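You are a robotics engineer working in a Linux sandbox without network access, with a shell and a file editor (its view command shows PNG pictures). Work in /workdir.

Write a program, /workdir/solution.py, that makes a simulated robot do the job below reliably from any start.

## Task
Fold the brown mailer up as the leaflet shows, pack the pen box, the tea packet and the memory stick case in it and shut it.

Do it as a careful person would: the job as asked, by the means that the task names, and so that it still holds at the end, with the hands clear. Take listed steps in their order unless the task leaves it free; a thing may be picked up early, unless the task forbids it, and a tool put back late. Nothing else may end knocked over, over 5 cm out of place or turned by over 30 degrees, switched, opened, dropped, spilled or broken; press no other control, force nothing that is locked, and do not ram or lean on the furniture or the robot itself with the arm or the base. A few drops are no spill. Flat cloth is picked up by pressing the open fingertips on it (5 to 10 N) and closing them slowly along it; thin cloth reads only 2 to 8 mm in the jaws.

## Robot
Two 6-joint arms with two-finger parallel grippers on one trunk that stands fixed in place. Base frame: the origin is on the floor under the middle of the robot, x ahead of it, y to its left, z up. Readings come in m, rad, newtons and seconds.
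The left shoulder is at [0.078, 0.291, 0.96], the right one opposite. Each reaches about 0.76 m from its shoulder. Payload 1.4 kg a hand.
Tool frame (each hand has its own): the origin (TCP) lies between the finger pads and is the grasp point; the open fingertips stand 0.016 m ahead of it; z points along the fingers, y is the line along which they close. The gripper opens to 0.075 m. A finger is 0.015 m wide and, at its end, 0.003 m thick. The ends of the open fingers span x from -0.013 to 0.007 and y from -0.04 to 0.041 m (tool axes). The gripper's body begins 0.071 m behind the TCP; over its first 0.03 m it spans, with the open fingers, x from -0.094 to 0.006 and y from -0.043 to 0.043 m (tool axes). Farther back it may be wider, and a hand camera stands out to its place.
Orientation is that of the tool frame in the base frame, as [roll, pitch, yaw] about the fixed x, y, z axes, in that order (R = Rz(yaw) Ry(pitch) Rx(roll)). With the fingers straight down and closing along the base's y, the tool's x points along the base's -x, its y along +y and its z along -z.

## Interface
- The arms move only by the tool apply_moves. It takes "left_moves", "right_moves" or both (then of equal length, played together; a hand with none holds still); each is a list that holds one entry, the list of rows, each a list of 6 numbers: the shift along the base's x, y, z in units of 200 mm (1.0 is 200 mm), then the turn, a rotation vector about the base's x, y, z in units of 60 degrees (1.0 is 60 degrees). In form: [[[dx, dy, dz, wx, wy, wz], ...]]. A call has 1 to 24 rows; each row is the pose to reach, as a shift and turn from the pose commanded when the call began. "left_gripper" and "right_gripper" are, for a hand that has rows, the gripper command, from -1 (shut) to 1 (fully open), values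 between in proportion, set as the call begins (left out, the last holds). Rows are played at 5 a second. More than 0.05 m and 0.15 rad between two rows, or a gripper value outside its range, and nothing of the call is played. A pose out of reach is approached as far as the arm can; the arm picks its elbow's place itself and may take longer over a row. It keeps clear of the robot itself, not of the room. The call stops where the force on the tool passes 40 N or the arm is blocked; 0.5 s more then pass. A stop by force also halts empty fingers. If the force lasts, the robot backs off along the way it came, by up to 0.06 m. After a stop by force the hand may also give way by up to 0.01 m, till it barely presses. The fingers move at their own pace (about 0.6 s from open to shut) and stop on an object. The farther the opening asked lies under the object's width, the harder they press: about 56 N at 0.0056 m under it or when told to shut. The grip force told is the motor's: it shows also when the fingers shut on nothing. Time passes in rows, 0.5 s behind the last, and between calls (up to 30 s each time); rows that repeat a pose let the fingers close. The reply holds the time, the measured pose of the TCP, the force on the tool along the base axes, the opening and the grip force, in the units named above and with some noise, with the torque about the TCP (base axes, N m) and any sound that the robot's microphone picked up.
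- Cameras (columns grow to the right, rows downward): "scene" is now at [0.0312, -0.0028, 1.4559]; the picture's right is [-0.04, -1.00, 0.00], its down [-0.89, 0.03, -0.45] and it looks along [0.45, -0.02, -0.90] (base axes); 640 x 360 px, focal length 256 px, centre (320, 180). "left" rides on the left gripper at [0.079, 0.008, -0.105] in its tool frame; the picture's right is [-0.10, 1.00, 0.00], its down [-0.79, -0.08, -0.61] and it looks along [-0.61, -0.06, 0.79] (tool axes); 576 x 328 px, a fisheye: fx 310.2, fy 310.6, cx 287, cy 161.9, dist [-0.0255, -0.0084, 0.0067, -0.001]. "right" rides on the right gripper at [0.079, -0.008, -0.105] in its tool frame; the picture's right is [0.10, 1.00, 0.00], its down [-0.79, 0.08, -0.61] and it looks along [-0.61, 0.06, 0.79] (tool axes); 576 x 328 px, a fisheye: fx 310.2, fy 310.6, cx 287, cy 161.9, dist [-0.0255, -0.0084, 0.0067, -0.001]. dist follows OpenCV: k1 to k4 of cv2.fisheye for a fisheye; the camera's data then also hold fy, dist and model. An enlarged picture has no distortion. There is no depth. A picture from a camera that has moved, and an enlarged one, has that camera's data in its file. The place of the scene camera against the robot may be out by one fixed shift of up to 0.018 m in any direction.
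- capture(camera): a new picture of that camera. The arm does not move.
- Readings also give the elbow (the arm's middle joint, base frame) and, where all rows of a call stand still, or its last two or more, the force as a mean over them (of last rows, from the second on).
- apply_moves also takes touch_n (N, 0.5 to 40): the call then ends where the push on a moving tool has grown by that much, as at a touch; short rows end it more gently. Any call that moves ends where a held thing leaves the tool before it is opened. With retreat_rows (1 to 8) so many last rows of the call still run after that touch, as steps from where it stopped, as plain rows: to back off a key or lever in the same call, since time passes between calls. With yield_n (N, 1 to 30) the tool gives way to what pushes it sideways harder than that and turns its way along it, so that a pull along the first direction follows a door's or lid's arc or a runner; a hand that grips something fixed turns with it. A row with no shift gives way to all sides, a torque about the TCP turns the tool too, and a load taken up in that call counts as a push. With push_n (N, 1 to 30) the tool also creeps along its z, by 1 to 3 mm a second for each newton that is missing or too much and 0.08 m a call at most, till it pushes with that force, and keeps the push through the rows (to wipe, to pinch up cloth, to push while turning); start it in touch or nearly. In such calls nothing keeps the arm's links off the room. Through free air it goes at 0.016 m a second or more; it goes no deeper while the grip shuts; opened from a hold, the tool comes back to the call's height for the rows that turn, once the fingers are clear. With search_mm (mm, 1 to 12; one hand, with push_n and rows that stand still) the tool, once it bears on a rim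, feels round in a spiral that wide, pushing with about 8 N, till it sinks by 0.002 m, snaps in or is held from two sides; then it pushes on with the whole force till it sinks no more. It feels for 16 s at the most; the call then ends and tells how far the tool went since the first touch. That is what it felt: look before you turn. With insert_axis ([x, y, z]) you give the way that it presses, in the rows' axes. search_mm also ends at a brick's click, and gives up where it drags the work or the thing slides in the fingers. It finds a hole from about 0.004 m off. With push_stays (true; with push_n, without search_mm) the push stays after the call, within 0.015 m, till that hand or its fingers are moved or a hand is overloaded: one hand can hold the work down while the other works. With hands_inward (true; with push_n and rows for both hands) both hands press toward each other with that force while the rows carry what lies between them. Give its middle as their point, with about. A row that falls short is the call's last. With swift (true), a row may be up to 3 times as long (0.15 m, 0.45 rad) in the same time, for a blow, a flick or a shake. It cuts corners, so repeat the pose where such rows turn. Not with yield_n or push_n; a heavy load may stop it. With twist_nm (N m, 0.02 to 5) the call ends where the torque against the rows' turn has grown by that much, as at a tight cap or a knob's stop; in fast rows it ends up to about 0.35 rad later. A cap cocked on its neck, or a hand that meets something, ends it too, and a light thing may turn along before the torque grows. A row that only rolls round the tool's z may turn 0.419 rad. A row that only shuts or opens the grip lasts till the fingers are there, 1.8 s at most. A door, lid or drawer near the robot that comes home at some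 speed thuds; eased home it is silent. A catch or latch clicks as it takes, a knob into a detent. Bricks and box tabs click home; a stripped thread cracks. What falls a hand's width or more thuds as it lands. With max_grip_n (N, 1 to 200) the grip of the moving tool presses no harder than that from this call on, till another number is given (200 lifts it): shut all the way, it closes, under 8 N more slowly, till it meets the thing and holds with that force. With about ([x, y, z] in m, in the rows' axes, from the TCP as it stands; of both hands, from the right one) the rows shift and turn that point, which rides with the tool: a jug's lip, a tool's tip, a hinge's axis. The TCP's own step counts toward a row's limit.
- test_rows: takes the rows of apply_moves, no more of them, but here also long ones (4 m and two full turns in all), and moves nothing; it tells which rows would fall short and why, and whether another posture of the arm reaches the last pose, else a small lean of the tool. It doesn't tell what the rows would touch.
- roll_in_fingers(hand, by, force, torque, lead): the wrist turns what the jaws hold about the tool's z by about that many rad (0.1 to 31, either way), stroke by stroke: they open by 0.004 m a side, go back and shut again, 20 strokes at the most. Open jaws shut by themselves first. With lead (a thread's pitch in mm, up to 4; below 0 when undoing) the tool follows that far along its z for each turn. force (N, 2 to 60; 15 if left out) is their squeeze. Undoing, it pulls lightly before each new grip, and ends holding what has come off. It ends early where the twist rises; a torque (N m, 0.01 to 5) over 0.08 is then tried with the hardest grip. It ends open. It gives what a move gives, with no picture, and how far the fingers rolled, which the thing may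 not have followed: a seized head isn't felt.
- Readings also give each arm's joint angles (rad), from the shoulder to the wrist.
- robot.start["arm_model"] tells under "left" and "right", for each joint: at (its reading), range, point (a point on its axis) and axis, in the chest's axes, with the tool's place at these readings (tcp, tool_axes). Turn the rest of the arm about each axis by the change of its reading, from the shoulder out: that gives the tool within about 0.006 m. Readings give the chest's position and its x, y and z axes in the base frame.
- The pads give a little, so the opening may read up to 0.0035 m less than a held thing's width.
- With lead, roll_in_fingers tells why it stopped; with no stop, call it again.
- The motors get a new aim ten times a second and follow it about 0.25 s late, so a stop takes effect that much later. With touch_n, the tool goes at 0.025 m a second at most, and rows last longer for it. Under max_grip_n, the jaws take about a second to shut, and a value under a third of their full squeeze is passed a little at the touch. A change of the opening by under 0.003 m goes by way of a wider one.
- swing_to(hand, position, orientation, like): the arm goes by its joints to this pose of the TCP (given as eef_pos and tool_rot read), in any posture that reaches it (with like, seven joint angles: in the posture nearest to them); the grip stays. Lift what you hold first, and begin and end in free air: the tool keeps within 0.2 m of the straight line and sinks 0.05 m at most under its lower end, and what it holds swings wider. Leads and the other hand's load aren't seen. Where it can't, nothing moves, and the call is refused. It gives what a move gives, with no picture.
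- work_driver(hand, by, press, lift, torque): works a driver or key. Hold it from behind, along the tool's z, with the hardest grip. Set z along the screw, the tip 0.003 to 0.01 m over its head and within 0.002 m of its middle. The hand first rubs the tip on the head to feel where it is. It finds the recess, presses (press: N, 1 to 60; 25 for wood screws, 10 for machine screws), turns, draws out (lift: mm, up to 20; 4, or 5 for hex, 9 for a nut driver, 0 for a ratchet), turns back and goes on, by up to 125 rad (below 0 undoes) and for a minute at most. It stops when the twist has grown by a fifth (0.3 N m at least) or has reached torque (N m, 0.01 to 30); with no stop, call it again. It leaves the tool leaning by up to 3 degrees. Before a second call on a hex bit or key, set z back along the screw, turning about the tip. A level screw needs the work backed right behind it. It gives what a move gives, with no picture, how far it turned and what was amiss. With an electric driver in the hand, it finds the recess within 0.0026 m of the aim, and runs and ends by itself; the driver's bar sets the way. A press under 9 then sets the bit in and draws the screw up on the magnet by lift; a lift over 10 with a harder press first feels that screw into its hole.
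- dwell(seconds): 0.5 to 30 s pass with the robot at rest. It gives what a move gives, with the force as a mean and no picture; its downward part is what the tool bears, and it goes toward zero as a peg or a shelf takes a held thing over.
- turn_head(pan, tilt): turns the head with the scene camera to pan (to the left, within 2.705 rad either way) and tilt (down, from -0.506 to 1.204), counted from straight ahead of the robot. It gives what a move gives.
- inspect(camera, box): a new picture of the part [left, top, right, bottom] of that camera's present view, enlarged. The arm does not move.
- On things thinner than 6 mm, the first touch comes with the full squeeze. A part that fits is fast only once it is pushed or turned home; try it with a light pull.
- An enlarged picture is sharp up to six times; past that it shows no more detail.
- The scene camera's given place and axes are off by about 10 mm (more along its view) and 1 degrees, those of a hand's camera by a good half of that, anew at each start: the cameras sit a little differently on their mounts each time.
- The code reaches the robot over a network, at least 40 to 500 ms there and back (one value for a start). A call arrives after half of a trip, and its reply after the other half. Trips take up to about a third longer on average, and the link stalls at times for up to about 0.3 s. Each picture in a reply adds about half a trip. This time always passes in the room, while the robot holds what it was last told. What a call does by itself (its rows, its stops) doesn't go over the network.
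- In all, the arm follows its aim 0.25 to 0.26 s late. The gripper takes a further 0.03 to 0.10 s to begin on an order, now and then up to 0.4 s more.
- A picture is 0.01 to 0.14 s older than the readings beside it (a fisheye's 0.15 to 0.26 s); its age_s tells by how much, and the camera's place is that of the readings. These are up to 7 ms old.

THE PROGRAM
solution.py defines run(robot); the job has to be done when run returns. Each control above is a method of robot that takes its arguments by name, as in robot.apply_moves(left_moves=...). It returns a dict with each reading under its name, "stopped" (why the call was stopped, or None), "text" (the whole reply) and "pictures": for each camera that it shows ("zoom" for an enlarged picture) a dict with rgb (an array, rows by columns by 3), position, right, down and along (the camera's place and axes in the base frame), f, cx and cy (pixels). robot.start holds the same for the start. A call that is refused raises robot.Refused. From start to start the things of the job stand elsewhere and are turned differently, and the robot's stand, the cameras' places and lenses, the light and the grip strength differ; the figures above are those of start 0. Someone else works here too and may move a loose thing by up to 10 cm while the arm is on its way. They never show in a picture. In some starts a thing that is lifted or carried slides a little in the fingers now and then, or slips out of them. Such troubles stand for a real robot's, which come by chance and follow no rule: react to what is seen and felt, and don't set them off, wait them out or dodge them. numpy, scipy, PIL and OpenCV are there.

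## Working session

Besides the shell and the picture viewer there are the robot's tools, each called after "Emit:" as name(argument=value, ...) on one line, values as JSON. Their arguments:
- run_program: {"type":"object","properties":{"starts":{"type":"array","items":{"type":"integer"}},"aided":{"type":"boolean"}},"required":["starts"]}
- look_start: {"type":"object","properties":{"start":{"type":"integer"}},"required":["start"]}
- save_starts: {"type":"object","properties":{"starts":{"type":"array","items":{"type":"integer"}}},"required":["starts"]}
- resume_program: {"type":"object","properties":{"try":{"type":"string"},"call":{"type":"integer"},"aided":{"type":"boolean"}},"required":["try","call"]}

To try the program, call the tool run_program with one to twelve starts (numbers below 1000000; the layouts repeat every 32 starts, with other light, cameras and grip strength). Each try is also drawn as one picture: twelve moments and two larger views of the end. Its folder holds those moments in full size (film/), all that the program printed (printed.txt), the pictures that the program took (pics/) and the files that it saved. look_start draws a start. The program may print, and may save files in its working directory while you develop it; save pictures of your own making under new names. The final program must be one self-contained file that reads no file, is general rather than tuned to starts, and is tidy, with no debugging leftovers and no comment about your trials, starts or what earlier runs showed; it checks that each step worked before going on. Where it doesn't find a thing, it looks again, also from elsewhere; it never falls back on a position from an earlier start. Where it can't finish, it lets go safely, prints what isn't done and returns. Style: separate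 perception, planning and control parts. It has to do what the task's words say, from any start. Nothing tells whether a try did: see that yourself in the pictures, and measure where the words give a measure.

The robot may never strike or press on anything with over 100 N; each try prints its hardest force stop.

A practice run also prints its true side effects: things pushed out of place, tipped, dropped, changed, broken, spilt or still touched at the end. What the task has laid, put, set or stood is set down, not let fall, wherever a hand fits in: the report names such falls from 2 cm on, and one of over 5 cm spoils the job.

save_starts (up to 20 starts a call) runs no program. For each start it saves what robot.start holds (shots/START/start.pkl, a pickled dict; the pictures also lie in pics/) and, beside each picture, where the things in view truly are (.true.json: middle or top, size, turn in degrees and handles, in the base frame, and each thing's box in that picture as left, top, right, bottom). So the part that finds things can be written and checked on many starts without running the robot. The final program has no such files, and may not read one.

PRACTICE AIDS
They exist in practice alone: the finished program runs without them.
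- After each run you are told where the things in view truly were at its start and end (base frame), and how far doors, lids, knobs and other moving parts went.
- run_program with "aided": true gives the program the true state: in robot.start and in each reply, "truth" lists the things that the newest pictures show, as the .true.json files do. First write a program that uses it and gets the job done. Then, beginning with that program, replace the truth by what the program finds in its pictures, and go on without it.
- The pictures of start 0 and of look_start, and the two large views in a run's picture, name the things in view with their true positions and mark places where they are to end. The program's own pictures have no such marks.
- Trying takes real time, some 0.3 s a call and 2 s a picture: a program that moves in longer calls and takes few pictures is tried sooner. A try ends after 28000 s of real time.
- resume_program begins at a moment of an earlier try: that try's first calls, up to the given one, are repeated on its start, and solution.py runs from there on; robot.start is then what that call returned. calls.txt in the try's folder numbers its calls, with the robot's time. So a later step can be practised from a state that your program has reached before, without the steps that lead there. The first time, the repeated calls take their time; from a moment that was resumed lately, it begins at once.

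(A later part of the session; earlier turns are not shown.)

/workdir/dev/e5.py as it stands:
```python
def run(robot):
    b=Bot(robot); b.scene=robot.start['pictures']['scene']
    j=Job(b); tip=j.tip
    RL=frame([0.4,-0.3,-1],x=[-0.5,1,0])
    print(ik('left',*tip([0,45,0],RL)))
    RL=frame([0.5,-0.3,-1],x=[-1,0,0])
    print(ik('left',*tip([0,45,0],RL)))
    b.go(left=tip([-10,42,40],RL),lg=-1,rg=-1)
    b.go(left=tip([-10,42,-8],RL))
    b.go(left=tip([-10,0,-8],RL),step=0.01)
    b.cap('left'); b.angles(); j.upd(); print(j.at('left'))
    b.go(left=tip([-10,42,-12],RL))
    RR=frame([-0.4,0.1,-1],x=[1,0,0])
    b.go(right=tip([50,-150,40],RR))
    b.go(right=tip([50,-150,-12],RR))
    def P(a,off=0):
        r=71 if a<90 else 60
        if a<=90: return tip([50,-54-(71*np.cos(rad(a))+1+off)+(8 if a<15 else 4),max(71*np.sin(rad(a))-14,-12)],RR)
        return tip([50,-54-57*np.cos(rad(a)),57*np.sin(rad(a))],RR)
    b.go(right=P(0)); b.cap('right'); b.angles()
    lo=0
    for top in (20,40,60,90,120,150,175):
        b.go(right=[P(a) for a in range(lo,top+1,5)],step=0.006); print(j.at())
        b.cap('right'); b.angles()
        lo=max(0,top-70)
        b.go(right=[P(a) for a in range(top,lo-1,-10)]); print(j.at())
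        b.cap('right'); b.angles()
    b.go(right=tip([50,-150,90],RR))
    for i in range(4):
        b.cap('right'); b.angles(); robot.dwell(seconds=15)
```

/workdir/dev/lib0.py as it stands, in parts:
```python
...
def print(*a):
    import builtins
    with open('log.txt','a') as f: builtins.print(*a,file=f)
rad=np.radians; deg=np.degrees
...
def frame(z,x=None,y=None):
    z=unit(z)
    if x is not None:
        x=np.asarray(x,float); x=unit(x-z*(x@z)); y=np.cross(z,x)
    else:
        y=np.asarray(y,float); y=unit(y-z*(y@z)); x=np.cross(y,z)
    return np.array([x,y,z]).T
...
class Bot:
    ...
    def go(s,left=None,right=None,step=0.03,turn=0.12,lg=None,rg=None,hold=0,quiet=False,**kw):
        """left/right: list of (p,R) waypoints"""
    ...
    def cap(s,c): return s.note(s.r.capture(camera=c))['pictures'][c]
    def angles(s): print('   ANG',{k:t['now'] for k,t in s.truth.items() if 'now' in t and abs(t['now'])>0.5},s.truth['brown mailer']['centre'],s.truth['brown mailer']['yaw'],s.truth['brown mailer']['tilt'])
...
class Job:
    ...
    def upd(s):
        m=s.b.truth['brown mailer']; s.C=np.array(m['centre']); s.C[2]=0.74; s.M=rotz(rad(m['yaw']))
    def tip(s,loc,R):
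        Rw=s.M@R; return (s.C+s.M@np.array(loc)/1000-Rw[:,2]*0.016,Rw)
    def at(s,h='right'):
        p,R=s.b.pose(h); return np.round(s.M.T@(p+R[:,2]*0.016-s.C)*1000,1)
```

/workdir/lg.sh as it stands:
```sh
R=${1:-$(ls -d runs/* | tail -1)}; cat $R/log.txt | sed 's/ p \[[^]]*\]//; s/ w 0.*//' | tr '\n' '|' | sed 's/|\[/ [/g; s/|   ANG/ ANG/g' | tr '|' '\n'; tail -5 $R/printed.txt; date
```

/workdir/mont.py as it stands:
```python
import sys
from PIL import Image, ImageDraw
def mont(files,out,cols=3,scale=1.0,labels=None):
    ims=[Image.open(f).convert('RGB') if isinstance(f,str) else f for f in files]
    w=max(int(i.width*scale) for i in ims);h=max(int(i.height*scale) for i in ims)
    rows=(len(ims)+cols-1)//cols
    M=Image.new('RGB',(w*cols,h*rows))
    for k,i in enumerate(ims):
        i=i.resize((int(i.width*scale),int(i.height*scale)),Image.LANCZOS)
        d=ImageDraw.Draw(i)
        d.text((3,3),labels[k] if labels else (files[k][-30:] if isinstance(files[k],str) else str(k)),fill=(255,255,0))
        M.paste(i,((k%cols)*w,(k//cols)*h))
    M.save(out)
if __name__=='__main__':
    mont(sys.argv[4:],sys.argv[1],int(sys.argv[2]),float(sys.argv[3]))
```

Emit:
run_program(starts=[9], aided=true)

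```text
start 9: the program ran to its end; ended at 134 s after 49 calls; force stops 0; side effects: mailer is still touched; picture: runs/010_start9/film.png
truly, at the start (base frame, m): brown mailer middle [0.386, 0.118, 0.741], turned -95.0 degrees; pen box middle [0.492, -0.293, 0.748], turned -81.0 degrees; brown mailer inside top [0.39, 0.118, 0.743], turned -95.0 degrees; tea packet middle [0.329, -0.28, 0.748], turned 95.0 degrees; memory stick case middle [0.601, -0.323, 0.748], turned 50.0 degrees; brown mailer right front ear middle [0.288, 0.01, 0.741], turned to -0.0 degrees (shut 90.0, open 0.0); brown mailer front wall middle [0.297, 0.126, 0.741], turned to 0.0 degrees (shut 90.0, open 0.0); brown mailer right inner wall middle [0.368, -0.089, 0.741], turned to 0.0 degrees (shut 90.0, open 0.0); brown mailer right outer wall middle [0.375, -0.013, 0.741], turned to -0.0 degrees (shut 90.0, open 0.0); brown mailer right wall top middle [0.372, -0.051, 0.741], turned to 0.0 degrees (shut 90.0, open 0.0); brown mailer right back ear middle [0.464, -0.005, 0.741], turned to 0.0 degrees (shut 90.0, open 0.0); brown mailer left front ear middle [0.308, 0.242, 0.741], turned to -0.0 degrees (shut 90.0, open 0.0); brown mailer back wall middle [0.475, 0.111, 0.741], turned to -0.0 degrees (shut 90.0, open 0.0); brown mailer left outer wall middle [0.397, 0.249, 0.741], turned to -0.0 degrees (shut 90.0, open 0.0); brown mailer left wall top middle [0.4, 0.288, 0.741], turned to 0.0 degrees (shut 90.0, open 0.0); brown mailer left back ear middle [0.483, 0.227, 0.741], turned to 0.0 degrees (shut 90.0, open 0.0)
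truly, at the end (base frame, m): brown mailer middle [0.38, 0.118, 0.741], turned -95.0 degrees; pen box middle [0.492, -0.293, 0.748], turned -81.0 degrees; brown mailer inside top [0.384, 0.118, 0.743], turned -95.0 degrees; memory stick case middle [0.601, -0.323, 0.748], turned 50.0 degrees; brown mailer back wall middle [0.47, 0.111, 0.741], turned to 0.0 degrees (shut 90.0, open 0.0); brown mailer left back ear middle [0.478, 0.227, 0.742], turned to 0.0 degrees (shut 90.0, open 0.0); brown mailer left outer wall middle [0.391, 0.249, 0.742], turned to 0.0 degrees (shut 90.0, open 0.0); brown mailer lid middle [0.557, 0.103, 0.741], turned to -0.0 degrees (shut 90.0, open 0.0); brown mailer right front ear middle [0.283, 0.009, 0.742], turned to 0.1 degrees (shut 90.0, open 0.0); brown mailer front wall middle [0.291, 0.125, 0.742], turned to -0.0 degrees (shut 90.0, open 0.0); brown mailer right back ear middle [0.459, -0.005, 0.742], turned to 0.0 degrees (shut 90.0, open 0.0); brown mailer right outer wall middle [0.369, -0.013, 0.742], turned to 0.0 degrees (shut 90.0, open 0.0); brown mailer left lid wing middle [0.566, 0.214, 0.741], turned to 0.0 degrees (shut 90.0, open 0.0); brown mailer left wall top middle [0.394, 0.288, 0.742], turned to -0.0 degrees (shut 90.0, open 0.0); brown mailer left front ear middle [0.302, 0.241, 0.742], turned to 0.0 degrees (shut 90.0, open 0.0); brown mailer right lid wing middle [0.548, -0.007, 0.742], turned to -0.0 degrees (shut 90.0, open 0.0)
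truly, parts that move: brown mailer right front ear turns from 90 (shut) to 0 (open) degrees: -0 at the start, -0 to 0.1 on the way, 0.1 at the end; brown mailer front wall turns from 90 (shut) to 0 (open) degrees: 0 at the start, 0 to 0.2 on the way, -0 at the end; brown mailer right inner wall turns from 90 (shut) to 0 (open) degrees: 0 at the start, 0 to 0 on the way, -0 at the end; brown mailer right outer wall turns from 90 (shut) to 0 (open) degrees: -0 at the start, -0 to -0 on the way, 0 at the end; brown mailer right wall top turns from 90 (shut) to 0 (open) degrees: 0 at the start, 0 to 0 on the way, -0 at the end; brown mailer right back ear turns from 90 (shut) to 0 (open) degrees: 0 at the start, 0 to 0 on the way, 0 at the end; brown mailer left front ear turns from 90 (shut) to 0 (open) degrees: -0 at the start, -0 to -0 on the way, 0 at the end; brown mailer back wall turns from 90 (shut) to 0 (open) degrees: -0 at the start, -0 to -0 on the way, 0 at the end
```

```bash
cd /workdir; sh lg.sh
```

```text
(array([ 0.3394,  0.838 ,  1.5787,  0.9134,  1.1446, -2.5127]), np.float64(-0.45374597117994897))
(array([ 0.3413,  0.991 ,  1.2972,  1.0167,  1.0665, -1.2923]), np.float64(0.5192960129490904))
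   3.5 l err [-0.6 -0.4  1.3] [ 0.4 -0.3  0.1] F [-2.8, 0.9, 0.7]
   3.5 r err [0.2 0.  0. ] [0. 0. 0.] F [-0.8, 0.3, -0.3]
   4.5 l err [ 1.6 -1.9 14.7] [ 0.1 -0.4  0.1] F [-0.3, 1.8, 5.3]
   6.1 l err [31.1 -6.5 15.4] [-2.1 -6.5 -0. ] F [5.0, 0.0, 5.1] ANG {} [0.38, 0.118, 0.741] -95.0 0 [-6.4 39.1  7.2]
   7.3 l err [ 0.3 -1.4 18.2] [-0.1 -0.   0.4] F [-4.3, 1.1, 8.1]
  10.8 r err [ 1.  -0.4  1.2] [ 0.1 -0.1 -0.3] F [1.1, 2.2, 0.5]
  11.8 r err [-0.1  1.9  3.7] [ 0.4 -0.1 -0.2] F [0.7, -1.1, 1.7]
  12.8 r err [-7.8  0.5  1.9] [0.2 0.7 0.6] F [-2.9, -1.9, -0.6] ANG {} [0.38, 0.118, 0.741] -95.0 0
  15.2 r err [-6.1 -3.2 -5.9] [-0.5  1.   0.4] F [-2.3, -1.7, -1.0] [  53.8 -123.8    4.3] ANG {} [0.38, 0.118, 0.741] -95.0 0
  16.6 r err [-6.9  0.7  7. ] [0.3 1.4 0.5] F [-1.5, -1.3, 4.9] [  49.9 -125.4   -5. ] ANG {} [0.38, 0.118, 0.741] -95.0 0
  20.6 r err [-2.7 -0.6 -4. ] [-0.   0.4  0.2] F [-0.6, -0.5, -1.7] [  50.9 -108.1   27.6] ANG {} [0.38, 0.118, 0.741] -95.0 0
  22.4 r err [ 2.2  1.6 20. ] [ 0.6 -0.4  0. ] F [-1.4, -3.7, 12.4] [  48.1 -115.9    8.1] ANG {} [0.38, 0.118, 0.742] -95.0 0
  28.0 r err [-1.9 -1.8 -3.7] [-0.3 -0.1 -0.1] F [-0.7, -0.3, -0.4] [ 52.  -88.2  43.8] ANG {} [0.38, 0.118, 0.742] -95.0 0
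  30.2 r err [ 2.1  1.6 20.2] [ 0.4 -0.4  0. ] F [-0.6, -2.8, 12.8] [  48.1 -116.     8.3] ANG {} [0.38, 0.118, 0.741] -95.0 0
  38.8 r err [-1.2 -0.3  1.2] [ 0.2 -0.4 -0. ] F [-2.1, -0.5, 0.4] [ 50.3 -52.1  58.2] ANG {} [0.38, 0.118, 0.741] -95.0 0
  41.2 r err [ 1.7 -0.2  2.1] [ 0.3 -0.1  0.2] F [0.0, -0.1, 1.1] [  50.  -116.    12.4] ANG {} [0.38, 0.118, 0.741] -95.0 0
  49.6 r err [-0.1 -0.4  1.7] [ 0.2 -0.5 -0.2] F [-2.8, -2.9, 0.4] [ 50.4 -25.5  51.1] ANG {} [0.38, 0.118, 0.741] -95.0 0
  52.0 r err [ 0.2 -1.7 -1.9] [-0.2  0.1  0.2] F [2.1, 2.8, -0.9] [ 51.8 -96.3  38.5] ANG {} [0.38, 0.118, 0.741] -95.0 0
  59.2 r err [-1.2 -0.6  1.6] [-0.1 -0.1 -0.1] F [-1.2, -1.3, 0.1] [50.8 -5.8 30.1] ANG {} [0.38, 0.118, 0.741] -95.0 0
  61.6 r err [ 0.1 -1.7 -1.5] [-0.1  0.1  0.3] F [2.2, 3.5, -0.4] [ 51.7 -63.1  54.4] ANG {} [0.38, 0.118, 0.741] -95.0 0
  66.8 r err [-1.5 -0.7  2.9] [-0.  -0.3 -0.1] F [-0.9, -0.4, 0.4] [50.8  1.4  7.9] ANG {} [0.38, 0.118, 0.741] -95.0 0
  69.1 r err [-0.2 -1.5 -3.1] [-0.   0.1  0.2] F [3.6, 2.3, -1.3] [ 51.6 -39.3  51.9] ANG {} [0.38, 0.118, 0.741] -95.0 0
  70.7 r err [-0.6  2.1 -1.4] [ 0.3 -0.1  0.2] F [0.8, 2.7, -0.1] ANG {} [0.38, 0.118, 0.741] -95.0 0 ANG {} [0.38, 0.118, 0.741] -95.0 0 ANG {} [0.38, 0.118, 0.741] -95.0 0 ANG {} [0.38, 0.118, 0.741] -95.0 0
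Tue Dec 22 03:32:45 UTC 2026
```

```bash
cd /workdir; python3 - <<'E'
s=open('dev/e5.py').read()
s=s.replace("""    b.go(left=tip([-10,42,-8],RL))
    b.go(left=tip([-10,0,-8],RL),step=0.01)
    b.cap('left'); b.angles(); j.upd(); print(j.at('left'))
""","""    b.go(left=tip([-10,42,-5],RL))
    for y in range(20,-70,-10):
        b.go(left=tip([-10,y,-5],RL),step=0.01)
        b.cap('left'); b.angles(); print(j.at('left'))
        if b.truth['brown mailer']['centre'][0]<0.36: break
    b.go(left=tip([-10,j.at('left')[1],-5],RL)); b.go(left=tip([-10,j.at('left')[1],20],RL))
    b.cap('left');j.upd()
    b.go(left=tip([-10,42,20],RL))
""").replace("range(4)","range(2)")
open('dev/e5.py','w').write(s)
E
cat dev/lib0.py dev/e5.py > solution.py
```

```text
(no output)
```

Emit:
run_program(starts=[9], aided=true)

```text
start 9: the program ran to its end; ended at 110 s after 59 calls; force stops 0; side effects: mailer is still touched; picture: runs/011_start9/film.png
truly, at the start (base frame, m): brown mailer middle [0.386, 0.118, 0.741], turned -95.0 degrees; pen box middle [0.492, -0.293, 0.748], turned -81.0 degrees; brown mailer inside top [0.39, 0.118, 0.743], turned -95.0 degrees; tea packet middle [0.329, -0.28, 0.748], turned 95.0 degrees; memory stick case middle [0.601, -0.323, 0.748], turned 50.0 degrees; brown mailer right front ear middle [0.288, 0.01, 0.741], turned to -0.0 degrees (shut 90.0, open 0.0); brown mailer front wall middle [0.297, 0.126, 0.741], turned to 0.0 degrees (shut 90.0, open 0.0); brown mailer right inner wall middle [0.368, -0.089, 0.741], turned to 0.0 degrees (shut 90.0, open 0.0); brown mailer right outer wall middle [0.375, -0.013, 0.741], turned to -0.0 degrees (shut 90.0, open 0.0); brown mailer right wall top middle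 [0.372, -0.051, 0.741], turned to 0.0 degrees (shut 90.0, open 0.0); brown mailer right back ear middle [0.464, -0.005, 0.741], turned to 0.0 degrees (shut 90.0, open 0.0); brown mailer left front ear middle [0.308, 0.242, 0.741], turned to -0.0 degrees (shut 90.0, open 0.0); brown mailer back wall middle [0.475, 0.111, 0.741], turned to -0.0 degrees (shut 90.0, open 0.0); brown mailer left outer wall middle [0.397, 0.249, 0.741], turned to -0.0 degrees (shut 90.0, open 0.0); brown mailer left wall top middle [0.4, 0.288, 0.741], turned to 0.0 degrees (shut 90.0, open 0.0); brown mailer left back ear middle [0.483, 0.227, 0.741], turned to 0.0 degrees (shut 90.0, open 0.0)
truly, at the end (base frame, m): brown mailer middle [0.358, 0.118, 0.741], turned -95.0 degrees; pen box middle [0.492, -0.293, 0.748], turned -81.0 degrees; brown mailer inside top [0.362, 0.118, 0.743], turned -95.0 degrees; memory stick case middle [0.601, -0.323, 0.748], turned 50.0 degrees; brown mailer back wall middle [0.447, 0.111, 0.741], turned to 0.0 degrees (shut 90.0, open 0.0); brown mailer left back ear middle [0.455, 0.227, 0.742], turned to 0.0 degrees (shut 90.0, open 0.0); brown mailer lid middle [0.535, 0.104, 0.741], turned to -0.0 degrees (shut 90.0, open 0.0); brown mailer front wall middle [0.269, 0.125, 0.742], turned to 0.1 degrees (shut 90.0, open 0.0); brown mailer left outer wall middle [0.368, 0.249, 0.742], turned to 0.0 degrees (shut 90.0, open 0.0); brown mailer right front ear middle [0.261, 0.009, 0.742], turned to 0.1 degrees (shut 90.0, open 0.0); brown mailer right back ear middle [0.436, -0.005, 0.742], turned to 0.1 degrees (shut 90.0, open 0.0); brown mailer right outer wall middle [0.347, -0.013, 0.742], turned to 0.1 degrees (shut 90.0, open 0.0); brown mailer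 left lid wing middle [0.543, 0.214, 0.742], turned to 0.0 degrees (shut 90.0, open 0.0); brown mailer left wall top middle [0.371, 0.288, 0.742], turned to -0.0 degrees (shut 90.0, open 0.0); brown mailer left front ear middle [0.279, 0.241, 0.742], turned to 0.1 degrees (shut 90.0, open 0.0); brown mailer right lid wing middle [0.525, -0.007, 0.742], turned to 0.1 degrees (shut 90.0, open 0.0)
truly, parts that move: brown mailer right front ear turns from 90 (shut) to 0 (open) degrees: -0 at the start, -0 to 0.1 on the way, 0.1 at the end; brown mailer front wall turns from 90 (shut) to 0 (open) degrees: 0 at the start, -1.6 to 1.1 on the way, 0.1 at the end; brown mailer right inner wall turns from 90 (shut) to 0 (open) degrees: 0 at the start, 0 to 0 on the way, -0 at the end; brown mailer right outer wall turns from 90 (shut) to 0 (open) degrees: -0 at the start, -0 to 0.1 on the way, 0.1 at the end; brown mailer right wall top turns from 90 (shut) to 0 (open) degrees: 0 at the start, 0 to 0 on the way, -0 at the end; brown mailer right back ear turns from 90 (shut) to 0 (open) degrees: 0 at the start, 0 to 0.1 on the way, 0.1 at the end; brown mailer left front ear turns from 90 (shut) to 0 (open) degrees: -0 at the start, -0 to 0.1 on the way, 0.1 at the end; brown mailer back wall turns from 90 (shut) to 0 (open) degrees: -0 at the start, -0 to 0.5 on the way, 0 at the end
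```

```bash
cd /workdir; sh lg.sh
```

```text
(array([ 0.3394,  0.838 ,  1.5787,  0.9134,  1.1446, -2.5127]), np.float64(-0.45374597117994897))
(array([ 0.3413,  0.991 ,  1.2972,  1.0167,  1.0665, -1.2923]), np.float64(0.5192960129490904))
   3.4 l err [-0.6 -0.5  0.9] [ 0.4 -0.4 -0. ] F [-2.6, 0.9, 0.2]
   3.4 r err [0.1 0.  0. ] [0. 0. 0.] F [-0.7, 0.3, -0.2]
   4.4 l err [ 1.4 -1.3 11.9] [ 0.2 -0.6  0.1] F [-2.1, 2.0, 4.5]
   5.6 l err [19.9 -4.5 12.6] [-1.  -4.2 -0.1] F [6.7, 0.4, 5.1] ANG {} [0.386, 0.118, 0.741] -95.0 0 [-7.  41.2  7.4]
   6.6 l err [26.7 -4.9 12.8] [-1.6 -5.6  0.1] F [4.5, -0.4, 4.0] ANG {} [0.384, 0.118, 0.741] -95.0 0 [-7.2 38.5  7.6]
   7.6 l err [29.2 -5.6 12.2] [-1.9 -6.1 -0.1] F [4.1, 0.2, 6.3] ANG {} [0.379, 0.118, 0.741] -95.0 0 [-6.6 31.1  7. ]
   8.6 l err [29.2 -6.3 12.6] [-2.1 -6.3 -0.1] F [4.0, 0.5, 3.5] ANG {} [0.372, 0.118, 0.742] -95.0 0 [-5.9 21.1  7.4]
   9.6 l err [29.1 -6.6 12.7] [-2.1 -6.4 -0.1] F [5.5, 0.4, 5.0] ANG {} [0.365, 0.118, 0.741] -95.0 0 [-5.6 11.2  7.5]
  10.6 l err [30.3 -7.6 12.5] [-2.2 -6.3 -0.1] F [3.2, 0.1, 4.5] ANG {} [0.358, 0.118, 0.741] -95.0 0 [-4.7  2.4  7.3]
  11.8 l err [ 1.3 -3.1 11.8] [-0.4 -0.8  0.2] F [-2.2, -0.1, 4.6]
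  12.6 l err [-5.  -1.4 -4.8] [0.2 0.9 0.1] F [0.4, 0.4, -1.1]
  13.6 l err [ 0.8 -3.3  2.5] [-0.3 -0.7  0.2] F [-2.8, 0.0, 1.0]
  14.6 l err [ 1.  -3.1 18.2] [-0.4 -0.4  0.1] F [-0.6, 0.3, 6.8]
  !! ["right hand out of reach, approached as far as the arm can: row 14 (row 14: the arm would meet the robot's body; short by 0.015 m and 0.052 rad)"]
  18.0 r err [0. 0. 0.] [0. 0. 0.] F [-0.8, -1.5, -0.4]
  !! ["right hand out of reach, approached as far as the arm can: row 1 (row 1: the arm would meet the robot's body; short by 0.019 m and 0.017 rad)"]
  18.8 r err [0. 0. 0.] [0. 0. 0.] F [-0.2, 0.4, 0.5]
  20.0 r err [-7.4 -0.5  1. ] [-0.4  0.7  0.4] F [-1.9, -2.4, 2.0] ANG {} [0.358, 0.118, 0.742] -95.0 0
  22.4 r err [-5.8 -0.9 -6.4] [-0.6  0.8  0.4] F [-0.8, 0.5, -1.2] [  51.5 -123.6    3.8] ANG {'front wall': 1.1} [0.358, 0.118, 0.742] -95.0 0
  23.8 r err [-6.9  2.7  3.9] [0.1 1.  0.4] F [-3.1, -2.5, 4.3] [  47.9 -125.4   -8.1] ANG {} [0.358, 0.118, 0.742] -95.0 0
  28.0 r err [-3.  -0.1 -5.1] [-0.4  0.3  0.3] F [0.1, 0.5, -0.6] [  50.5 -108.4   26.5] ANG {'front wall': 1.0} [0.358, 0.118, 0.741] -95.0 0
  29.7 r err [ 2.6  2.  20.2] [ 0.4 -0.5  0.1] F [-2.1, -3.8, 13.4] [  47.7 -115.5    8.3] ANG {'front wall': -1.6} [0.358, 0.118, 0.742] -95.0 0
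  35.3 r err [-1.8 -0.7 -5.4] [-0.6 -0.1  0.1] F [0.6, 0.0, -1.2] [ 51.  -88.2  42.1] ANG {'front wall': -0.6} [0.358, 0.118, 0.742] -95.0 0
  37.5 r err [ 2.   2.6 20. ] [ 0.1 -0.3  0.2] F [-2.3, -5.4, 12.9] [  47.2 -116.2    8. ] ANG {'front wall': -1.3} [0.358, 0.118, 0.742] -95.0 0
  46.1 r err [-0.5  1.3 -0.6] [-0.  -0.4  0.1] F [-0.7, -2.6, 0.3] [ 48.7 -51.6  56.4] ANG {'front wall': -0.6} [0.358, 0.118, 0.742] -95.0 0
  48.5 r err [0.2 2.  0.5] [ 0.1 -0.1  0.4] F [0.2, -0.2, 0.8] [  47.9 -117.7   10.8] ANG {'front wall': -0.6} [0.358, 0.118, 0.742] -95.0 0
  57.0 r err [-2.2  1.4 -0.1] [-0.1 -0.3  0.1] F [-0.7, -1.0, -0.4] [ 48.9 -27.8  49.3] ANG {} [0.358, 0.118, 0.742] -95.0 0
  59.3 r err [ 0.2  0.8 -1.5] [-0.2  0.   0.4] F [1.1, -0.8, 1.0] [ 49.3 -96.5  38.9] ANG {} [0.358, 0.118, 0.742] -95.0 0
  66.5 r err [-2.  -0.9 -0.2] [-0.4 -0.2  0.1] F [-0.2, -0.3, 1.7] [51.2 -6.5 28.3] ANG {} [0.358, 0.118, 0.742] -95.0 0
  68.9 r err [ 0.3  0.2 -3.7] [-0.4  0.2  0.4] F [2.1, 3.1, -0.9] [ 49.9 -63.1  52.2] ANG {} [0.358, 0.118, 0.742] -95.0 0
  74.1 r err [-2.7  1.   3. ] [-0.4 -0.2  0.1] F [-2.2, -1.9, 0.7] [49.3  0.   8. ] ANG {} [0.358, 0.118, 0.741] -95.0 0
  76.5 r err [ 1.3  1.9 -3.1] [ 0.  -0.   0.4] F [0.4, 0.1, -0.3] [ 48.  -38.1  51.9] ANG {} [0.358, 0.118, 0.741] -95.0 0
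  78.2 r err [ 2.   2.3 -1.3] [ 0.  -0.   0.4] F [1.0, 2.8, -0.9] ANG {} [0.358, 0.118, 0.741] -95.0 0 ANG {} [0.358, 0.118, 0.741] -95.0 0
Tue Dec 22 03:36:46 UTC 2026
```

```bash
cd /workdir; P=runs/011_start9/pics; python3 mont.py v/a.png 3 1 $(ls $P/*right.png | sed -n '2p;3p;4p;5p;6p;7p')
```

```text
(no output)
```

View /workdir/v/a.png

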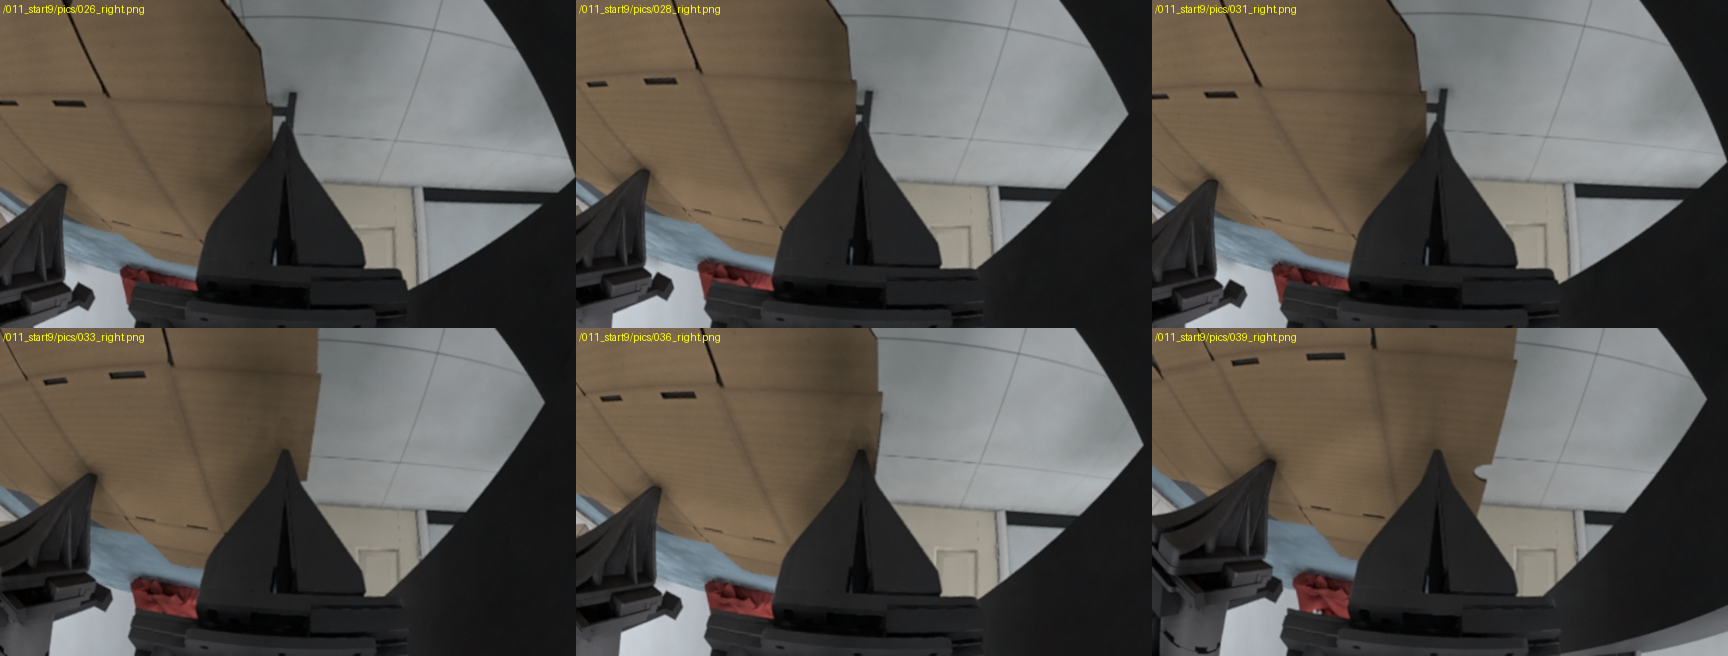

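```bash
cd /workdir; python3 - <<'E'
s=open('dev/e5.py').read()
s=s.replace("<0.36: break","<0.435: break").replace("range(20,-70,-10)","range(10,-90,-10)")
i=s.index("    RR=frame")
s=s[:i]+"""    RR=frame([-0.3,0.6,-1],x=[1,0,0])
    b.go(right=tip([50,-155,40],RR))
    b.go(right=tip([50,-150,-18],RR))
    def P(a):
        return tip([50,-54-52*np.cos(rad(a))-10*np.sin(rad(a)),52*np.sin(rad(a))-10*np.cos(rad(a))],RR)
    b.go(right=tip([50,-112,-15],RR)); b.cap('right'); b.angles()
    lo=0
    for top in (10,20,30,45,60,90,120,150,175):
        if top>=60: RR=frame([-0.3,0.8,-1],x=[1,0,0])
        b.go(right=[P(a) for a in range(lo,top+1,5)],step=0.012); print(j.at())
        b.cap('right'); b.angles()
        lo=max(0,top-70)
        b.go(right=[P(a) for a in range(top,lo-1,-10)]+([tip([50,-122,-15],RR)] if lo==0 else [])); print(j.at())
        b.cap('right'); b.angles()
    for i in range(2):
        b.cap('right'); b.angles(); robot.dwell(seconds=15)
"""
open('dev/e5.py','w').write(s)
E
cat dev/lib0.py dev/e5.py > solution.py
```

```text
(no output)
```

Emit:
run_program(starts=[30], aided=true)

```text
start 30: the program ran to its end; ended at 106 s after 65 calls; force stops 9, the hardest at 42 N; side effects: mailer is still touched; picture: runs/012_start30/film.png
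truly, at the start (base frame, m): brown mailer middle [0.469, 0.092, 0.741], turned -84.0 degrees; pen box middle [0.346, -0.172, 0.748], turned 79.0 degrees; brown mailer inside top [0.473, 0.092, 0.743], turned -84.0 degrees; tea packet middle [0.452, -0.287, 0.748], turned -84.0 degrees; memory stick case middle [0.668, -0.32, 0.748], turned 172.0 degrees; brown mailer front wall middle [0.38, 0.083, 0.741], turned to 0.0 degrees (shut 90.0, open 0.0); brown mailer left front ear middle [0.37, 0.199, 0.741], turned to -0.0 degrees (shut 90.0, open 0.0); brown mailer right inner wall middle [0.489, -0.116, 0.741], turned to 0.0 degrees (shut 90.0, open 0.0); brown mailer right front ear middle [0.392, -0.033, 0.741], turned to -0.0 degrees (shut 90.0, open 0.0); brown mailer right wall top middle [0.485, -0.078, 0.741], turned to 0.0 degrees (shut 90.0, open 0.0); brown mailer right outer wall middle [0.481, -0.039, 0.741], turned to -0.0 degrees (shut 90.0, open 0.0); brown mailer left outer wall middle [0.456, 0.223, 0.741], turned to -0.0 degrees (shut 90.0, open 0.0); brown mailer left wall top middle [0.452, 0.261, 0.741], turned to 0.0 degrees (shut 90.0, open 0.0); brown mailer left inner wall middle [0.448, 0.299, 0.741], turned to 0.0 degrees (shut 90.0, open 0.0); brown mailer back wall middle [0.558, 0.1, 0.741], turned to -0.0 degrees (shut 90.0, open 0.0); brown mailer left back ear middle [0.545, 0.216, 0.741], turned to 0.0 degrees (shut 90.0, open 0.0)
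truly, at the end (base frame, m): brown mailer middle [0.429, 0.082, 0.741], turned -83.0 degrees; pen box middle [0.346, -0.172, 0.748], turned 79.0 degrees; brown mailer inside top [0.433, 0.082, 0.743], turned -83.0 degrees; memory stick case middle [0.668, -0.32, 0.748], turned 172.0 degrees; brown mailer back wall middle [0.518, 0.093, 0.741], turned to -0.0 degrees (shut 90.0, open 0.0); brown mailer right front ear middle [0.357, -0.045, 0.742], turned to 0.0 degrees (shut 90.0, open 0.0); brown mailer front wall middle [0.341, 0.071, 0.742], turned to 0.0 degrees (shut 90.0, open 0.0); brown mailer left back ear middle [0.502, 0.208, 0.742], turned to 0.0 degrees (shut 90.0, open 0.0); brown mailer left outer wall middle [0.413, 0.212, 0.741], turned to -0.0 degrees (shut 90.0, open 0.0); brown mailer lid middle [0.606, 0.104, 0.741], turned to 0.0 degrees (shut 90.0, open 0.0); brown mailer right back ear middle [0.531, -0.023, 0.742], turned to 0.0 degrees (shut 90.0, open 0.0); brown mailer right outer wall middle [0.446, -0.049, 0.741], turned to -0.0 degrees (shut 90.0, open 0.0); brown mailer left wall top middle [0.408, 0.251, 0.741], turned to -0.0 degrees (shut 90.0, open 0.0); brown mailer left front ear middle [0.328, 0.186, 0.742], turned to -0.0 degrees (shut 90.0, open 0.0); brown mailer left lid wing middle [0.591, 0.214, 0.742], turned to 0.0 degrees (shut 90.0, open 0.0); brown mailer right wall top middle [0.451, -0.087, 0.741], turned to 0.0 degrees (shut 90.0, open 0.0)
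truly, parts that move: brown mailer front wall turns from 90 (shut) to 0 (open) degrees: 0 at the start, 0 to 0.1 on the way, 0 at the end; brown mailer left front ear turns from 90 (shut) to 0 (open) degrees: -0 at the start, -0 to -0 on the way, -0 at the end; brown mailer right inner wall turns from 90 (shut) to 0 (open) degrees: 0 at the start, 0 to 0 on the way, 0 at the end; brown mailer right front ear turns from 90 (shut) to 0 (open) degrees: -0 at the start, -0 to -0 on the way, 0 at the end; brown mailer right wall top turns from 90 (shut) to 0 (open) degrees: 0 at the start, 0 to 0 on the way, 0 at the end; brown mailer right outer wall turns from 90 (shut) to 0 (open) degrees: -0 at the start, -0 to -0 on the way, -0 at the end; brown mailer left outer wall turns from 90 (shut) to 0 (open) degrees: -0 at the start, -0 to -0 on the way, -0 at the end; brown mailer left wall top turns from 90 (shut) to 0 (open) degrees: 0 at the start, 0 to 0 on the way, -0 at the end
```

```bash
cd /workdir; sh lg.sh
```

```text
(array([ 0.3189,  1.0977,  1.0629,  1.0896,  1.1191, -2.3254]), np.float64(-0.2663549273493033))
(array([ 0.3065,  1.4044,  0.4627,  1.3495,  1.0478, -1.113 ]), 0.03191233760510781)
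   3.3 l err [-1.   1.5  2.6] [ 0.4 -0.1  0.1] F [-4.1, -0.1, -0.5]
   3.3 r err [0.1 0.  0. ] [0. 0. 0.] F [-0.8, 0.2, -0.7]
   4.4 l err [ 1.6 -0.4 10.5] [ 0.2 -0.7  0.1] F [1.4, 0.0, 3.2]
   5.9 l err [18.7 -0.4 10.7] [-0.8 -4.1  0.3] F [3.5, 1.1, 2.3] ANG {} [0.462, 0.09, 0.741] -84.0 0 [-7.3 29.6  5.6]
   7.1 l err [20.2 -0.3 10.6] [-1.  -4.4  0.2] F [5.4, 0.0, 2.5] ANG {} [0.458, 0.089, 0.741] -84.0 0 [-7.3 21.2  5.5]
   8.3 l err [21.1 -0.7 10.8] [-1.1 -4.6  0.2] F [5.6, -0.8, 2.6] ANG {} [0.452, 0.087, 0.741] -84.0 0 [-6.7 12.   5.7]
   9.5 l err [20.6 -0.6 10.6] [-1.2 -4.5  0.1] F [4.2, -0.2, 1.8] ANG {} [0.447, 0.086, 0.741] -83.0 0 [-6.9  1.5  5.5]
  10.8 l err [21.5 -0.5 10.6] [-1.1 -4.6  0.2] F [4.0, -1.5, 1.9] ANG {} [0.441, 0.085, 0.741] -83.0 0 [-6.8 -7.6  5.5]
  12.0 l err [21.9 -1.5 10.6] [-1.2 -4.4  0.2] F [4.3, 0.8, 1.6] ANG {} [0.435, 0.083, 0.741] -83.0 0 [ -5.8 -17.3   5.5]
  13.2 l err [22.9 -2.1 10.3] [-1.3 -4.8  0.2] F [4.4, 0.0, 3.2] ANG {} [0.43, 0.082, 0.741] -83.0 0 [ -5.  -26.3   5.2]
  14.4 l err [ 2.3 -2.3  9.7] [-0.4 -0.9  0.1] F [-3.7, 0.9, 3.9]
  15.3 l err [-3.4  0.3 -6.3] [0.1 0.7 0.1] F [-2.6, -0.2, 0.1]
  16.6 l err [-0.7  0.8  1.5] [-0.2 -0.2  0. ] F [-5.9, 1.7, 0.3]
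  17.7 l err [ 1.4 -0.  16.7] [-0.2 -0.1  0.2] F [-5.2, 1.6, 6.2]
  21.6 r err [0.6 0.5 1.8] [ 0.3  0.2 -0.4] F [-0.8, -1.1, 1.3]
  22.7 r err [-2.4  1.5  3. ] [ 0.1 -0.   0. ] F [-0.4, -1.4, 1.7]
  !! ['stopped in row 2 (right hand): the force on the tool passed its limit at 40 N (the readings are from after the stop); the commanded pose is now the measured one']
  23.9 r err [0. 0. 0.] [0. 0. 0.] F [-1.5, -0.5, 0.0] ANG {} [0.429, 0.082, 0.741] -83.0 0
  25.9 r err [-25.   -3.1 -15.5] [-2.1  5.2  1.9] F [-7.2, 1.2, 0.6] [  50.2 -133.6  -17.1] ANG {} [0.429, 0.082, 0.741] -83.0 0
  27.5 r err [-11.7  -1.1  -2.4] [-0.6  3.5  1.1] F [-4.6, -1.4, 3.8] [  49.6 -134.6  -17.9] ANG {} [0.429, 0.082, 0.741] -83.0 0
  29.8 r err [-25.5  -4.1 -22.6] [-1.5  5.7  1.9] F [-5.6, 0.4, -5.0] [  50.9 -133.6  -15. ] ANG {} [0.429, 0.082, 0.741] -83.0 0
  31.6 r err [-11.9  -0.9  -2. ] [-0.6  3.   1. ] F [-6.8, 0.2, 4.8] [  49.3 -134.7  -17.4] ANG {} [0.429, 0.082, 0.741] -83.0 0
  34.2 r err [-27.3  -5.9 -25. ] [-1.7  6.7  2.1] F [-4.7, 3.0, -6.5] [  52.5 -133.7   -8.6] ANG {} [0.429, 0.082, 0.741] -83.0 0
  36.2 r err [-11.8  -0.8   1.5] [-0.8  3.2  1. ] F [-6.9, -2.3, 6.8] [  49.3 -134.6  -13.9] ANG {} [0.429, 0.082, 0.741] -83.0 0
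  39.4 r err [-32.7  -7.3 -29.3] [-2.3  7.7  2.5] F [-5.9, 1.0, -6.5] [  53.3 -133.2   -0.6] ANG {} [0.429, 0.082, 0.741] -83.0 0
  !! ['stopped in row 6 (right hand): the force on the tool passed its limit at 40 N (the readings are from after the stop); the commanded pose is now the measured one']
  41.8 r err [0. 0. 0.] [0. 0. 0.] F [-1.3, 1.8, -0.9] [  51.9 -138.6   -8.1] ANG {} [0.429, 0.082, 0.741] -83.0 0
  !! ['stopped in row 4 (right hand): the force on the tool passed its limit at 40 N (the readings are from after the stop); the commanded pose is now the measured one']
  43.5 r err [0. 0. 0.] [0. 0. 0.] F [-0.6, 0.1, -0.3] [  50.2 -137.9  -11.2] ANG {} [0.429, 0.082, 0.741] -83.0 0
  !! ['stopped in row 10 (right hand): the force on the tool passed its limit at 40 N (the readings are from after the stop); the commanded pose is now the measured one']
  46.4 r err [0. 0. 0.] [0. 0. 0.] F [0.2, -0.3, -0.6] [  53.9 -138.7   -6.3] ANG {} [0.429, 0.082, 0.741] -83.0 0
  !! ['stopped in row 4 (right hand): the force on the tool passed its limit at 40 N (the readings are from after the stop); the commanded pose is now the measured one']
  48.2 r err [0. 0. 0.] [0. 0. 0.] F [0.4, 0.9, -0.3] [  53.9 -138.2   -9.9] ANG {} [0.429, 0.082, 0.741] -83.0 0
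  51.5 r err [-26.5  -9.7 -12.3] [-3.1  5.6  1.8] F [-9.9, -3.5, 8.7] [  56.7 -135.2   -4.9] ANG {} [0.429, 0.082, 0.741] -83.0 0
  56.7 r err [-87.1 -19.5 -48.8] [-6.  19.1  4.9] F [-21.1, -4.2, 6.2] [  59.  -130.5   -1.5] ANG {} [0.429, 0.082, 0.741] -83.0 0
  59.3 r err [-35.5 -12.  -31.8] [-3.3  9.6  2.8] F [-5.8, -0.8, -2.8] [  57.6 -134.2    0. ] ANG {} [0.429, 0.082, 0.741] -83.0 0
  !! ['stopped in row 21 (right hand): the force on the tool passed its limit at 40 N (the readings are from after the stop); the commanded pose is now the measured one']
  64.7 r err [0. 0. 0.] [0. 0. 0.] F [-1.0, 0.3, 0.3] [  62.7 -142.6   -8. ] ANG {} [0.429, 0.082, 0.741] -83.0 0
  !! ['stopped in row 6 (right hand): the force on the tool passed its limit at 42 N (the readings are from after the stop); the commanded pose is now the measured one']
  66.9 r err [0. 0. 0.] [0. 0. 0.] F [-0.6, 0.8, 1.3] [  68.3 -143.1   -9.2] ANG {} [0.429, 0.082, 0.741] -83.0 0
  !! ['stopped in row 21 (right hand): the force on the tool passed its limit at 40 N (the readings are from after the stop); the commanded pose is now the measured one']
  72.0 r err [0. 0. 0.] [0. 0. 0.] F [-0.7, -0.6, 0.7] [  73.1 -144.2  -11.2] ANG {} [0.429, 0.082, 0.741] -83.0 0
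  !! ['stopped in row 5 (right hand): the force on the tool passed its limit at 40 N (the readings are from after the stop); the commanded pose is now the measured one']
  74.0 r err [0. 0. 0.] [0. 0. 0.] F [0.6, 0.3, 0.2] [  73.1 -144.4  -15.4] ANG {} [0.429, 0.082, 0.741] -83.0 0 ANG {} [0.429, 0.082, 0.741] -83.0 0 ANG {} [0.429, 0.082, 0.741] -83.0 0
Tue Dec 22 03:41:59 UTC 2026
```

```bash
cd /workdir; python3 - <<'E'
s=open('dev/e5.py').read()
s=s.replace("<0.435: break","<0.395: break").replace("range(10,-90,-10)","range(10,-190,-20)")
s=s.replace("    lo=0\n","    if b.last['stopped']: return\n    lo=0\n").replace("    b.go(right=tip([50,-112,-15],RR)); b.cap('right'); b.angles()","    r=b.go(right=tip([50,-112,-15],RR),step=0.005); b.cap('right'); b.angles()\n    if r['stopped']: return")
open('dev/e5.py','w').write(s)
E
cat dev/lib0.py dev/e5.py > solution.py
```

```text
(no output)
```

Emit:
run_program(starts=[30], aided=true)

```text
start 30: the program ran to its end; ended at 101 s after 67 calls; force stops 0; side effects: mailer is still touched; picture: runs/013_start30/film.png
truly, at the start (base frame, m): brown mailer middle [0.469, 0.092, 0.741], turned -84.0 degrees; pen box middle [0.346, -0.172, 0.748], turned 79.0 degrees; brown mailer inside top [0.473, 0.092, 0.743], turned -84.0 degrees; tea packet middle [0.452, -0.287, 0.748], turned -84.0 degrees; memory stick case middle [0.668, -0.32, 0.748], turned 172.0 degrees; brown mailer front wall middle [0.38, 0.083, 0.741], turned to 0.0 degrees (shut 90.0, open 0.0); brown mailer left front ear middle [0.37, 0.199, 0.741], turned to -0.0 degrees (shut 90.0, open 0.0); brown mailer right inner wall middle [0.489, -0.116, 0.741], turned to 0.0 degrees (shut 90.0, open 0.0); brown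 mailer right front ear middle [0.392, -0.033, 0.741], turned to -0.0 degrees (shut 90.0, open 0.0); brown mailer right wall top middle [0.485, -0.078, 0.741], turned to 0.0 degrees (shut 90.0, open 0.0); brown mailer right outer wall middle [0.481, -0.039, 0.741], turned to -0.0 degrees (shut 90.0, open 0.0); brown mailer left outer wall middle [0.456, 0.223, 0.741], turned to -0.0 degrees (shut 90.0, open 0.0); brown mailer left wall top middle [0.452, 0.261, 0.741], turned to 0.0 degrees (shut 90.0, open 0.0); brown mailer left inner wall middle [0.448, 0.299, 0.741], turned to 0.0 degrees (shut 90.0, open 0.0); brown mailer back wall middle [0.558, 0.1, 0.741], turned to -0.0 degrees (shut 90.0, open 0.0); brown mailer left back ear middle [0.545, 0.216, 0.741], turned to 0.0 degrees (shut 90.0, open 0.0)
truly, at the end (base frame, m): brown mailer middle [0.39, 0.071, 0.741], turned -78.0 degrees; pen box middle [0.342, -0.174, 0.748], turned 82.0 degrees; brown mailer inside top [0.394, 0.072, 0.743], turned -78.0 degrees; tea packet middle [0.452, -0.287, 0.748], turned -84.0 degrees; memory stick case middle [0.668, -0.32, 0.748], turned 172.0 degrees; brown mailer back wall middle [0.478, 0.09, 0.741], turned to 0.0 degrees (shut 90.0, open 0.0); brown mailer front wall middle [0.303, 0.053, 0.742], turned to -0.0 degrees (shut 90.0, open 0.0); brown mailer right front ear middle [0.328, -0.061, 0.742], turned to 0.4 degrees (shut 90.0, open 0.0); brown mailer left back ear middle [0.452, 0.203, 0.742], turned to 0.1 degrees (shut 90.0, open 0.0); brown mailer right outer wall middle [0.417, -0.057, 0.742], turned to 0.0 degrees (shut 90.0, open 0.0); brown mailer left outer wall middle [0.363, 0.2, 0.742], turned to 0.0 degrees (shut 90.0, open 0.0); brown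 mailer lid middle [0.564, 0.108, 0.741], turned to -0.0 degrees (shut 90.0, open 0.0); brown mailer right wall top middle [0.425, -0.096, 0.742], turned to -0.0 degrees (shut 90.0, open 0.0); brown mailer right back ear middle [0.5, -0.025, 0.742], turned to 0.0 degrees (shut 90.0, open 0.0); brown mailer left wall top middle [0.355, 0.238, 0.742], turned to -0.0 degrees (shut 90.0, open 0.0); brown mailer left lid wing middle [0.54, 0.216, 0.742], turned to 0.0 degrees (shut 90.0, open 0.0)
truly, parts that move: brown mailer front wall turns from 90 (shut) to 0 (open) degrees: 0 at the start, -0.3 to 0.1 on the way, -0 at the end; brown mailer left front ear turns from 90 (shut) to 0 (open) degrees: -0 at the start, -0 to -0 on the way, 0 at the end; brown mailer right inner wall turns from 90 (shut) to 0 (open) degrees: 0 at the start, 0 to 0 on the way, -0 at the end; brown mailer right front ear turns from 90 (shut) to 0 (open) degrees: -0 at the start, -0 to 0.4 on the way, 0.4 at the end; brown mailer right wall top turns from 90 (shut) to 0 (open) degrees: 0 at the start, 0 to 0 on the way, -0 at the end; brown mailer right outer wall turns from 90 (shut) to 0 (open) degrees: -0 at the start, -0 to 0.3 on the way, 0 at the end; brown mailer left outer wall turns from 90 (shut) to 0 (open) degrees: -0 at the start, -0 to 0.1 on the way, 0 at the end; brown mailer left wall top turns from 90 (shut) to 0 (open) degrees: 0 at the start, 0 to 0 on the way, -0 at the end
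```

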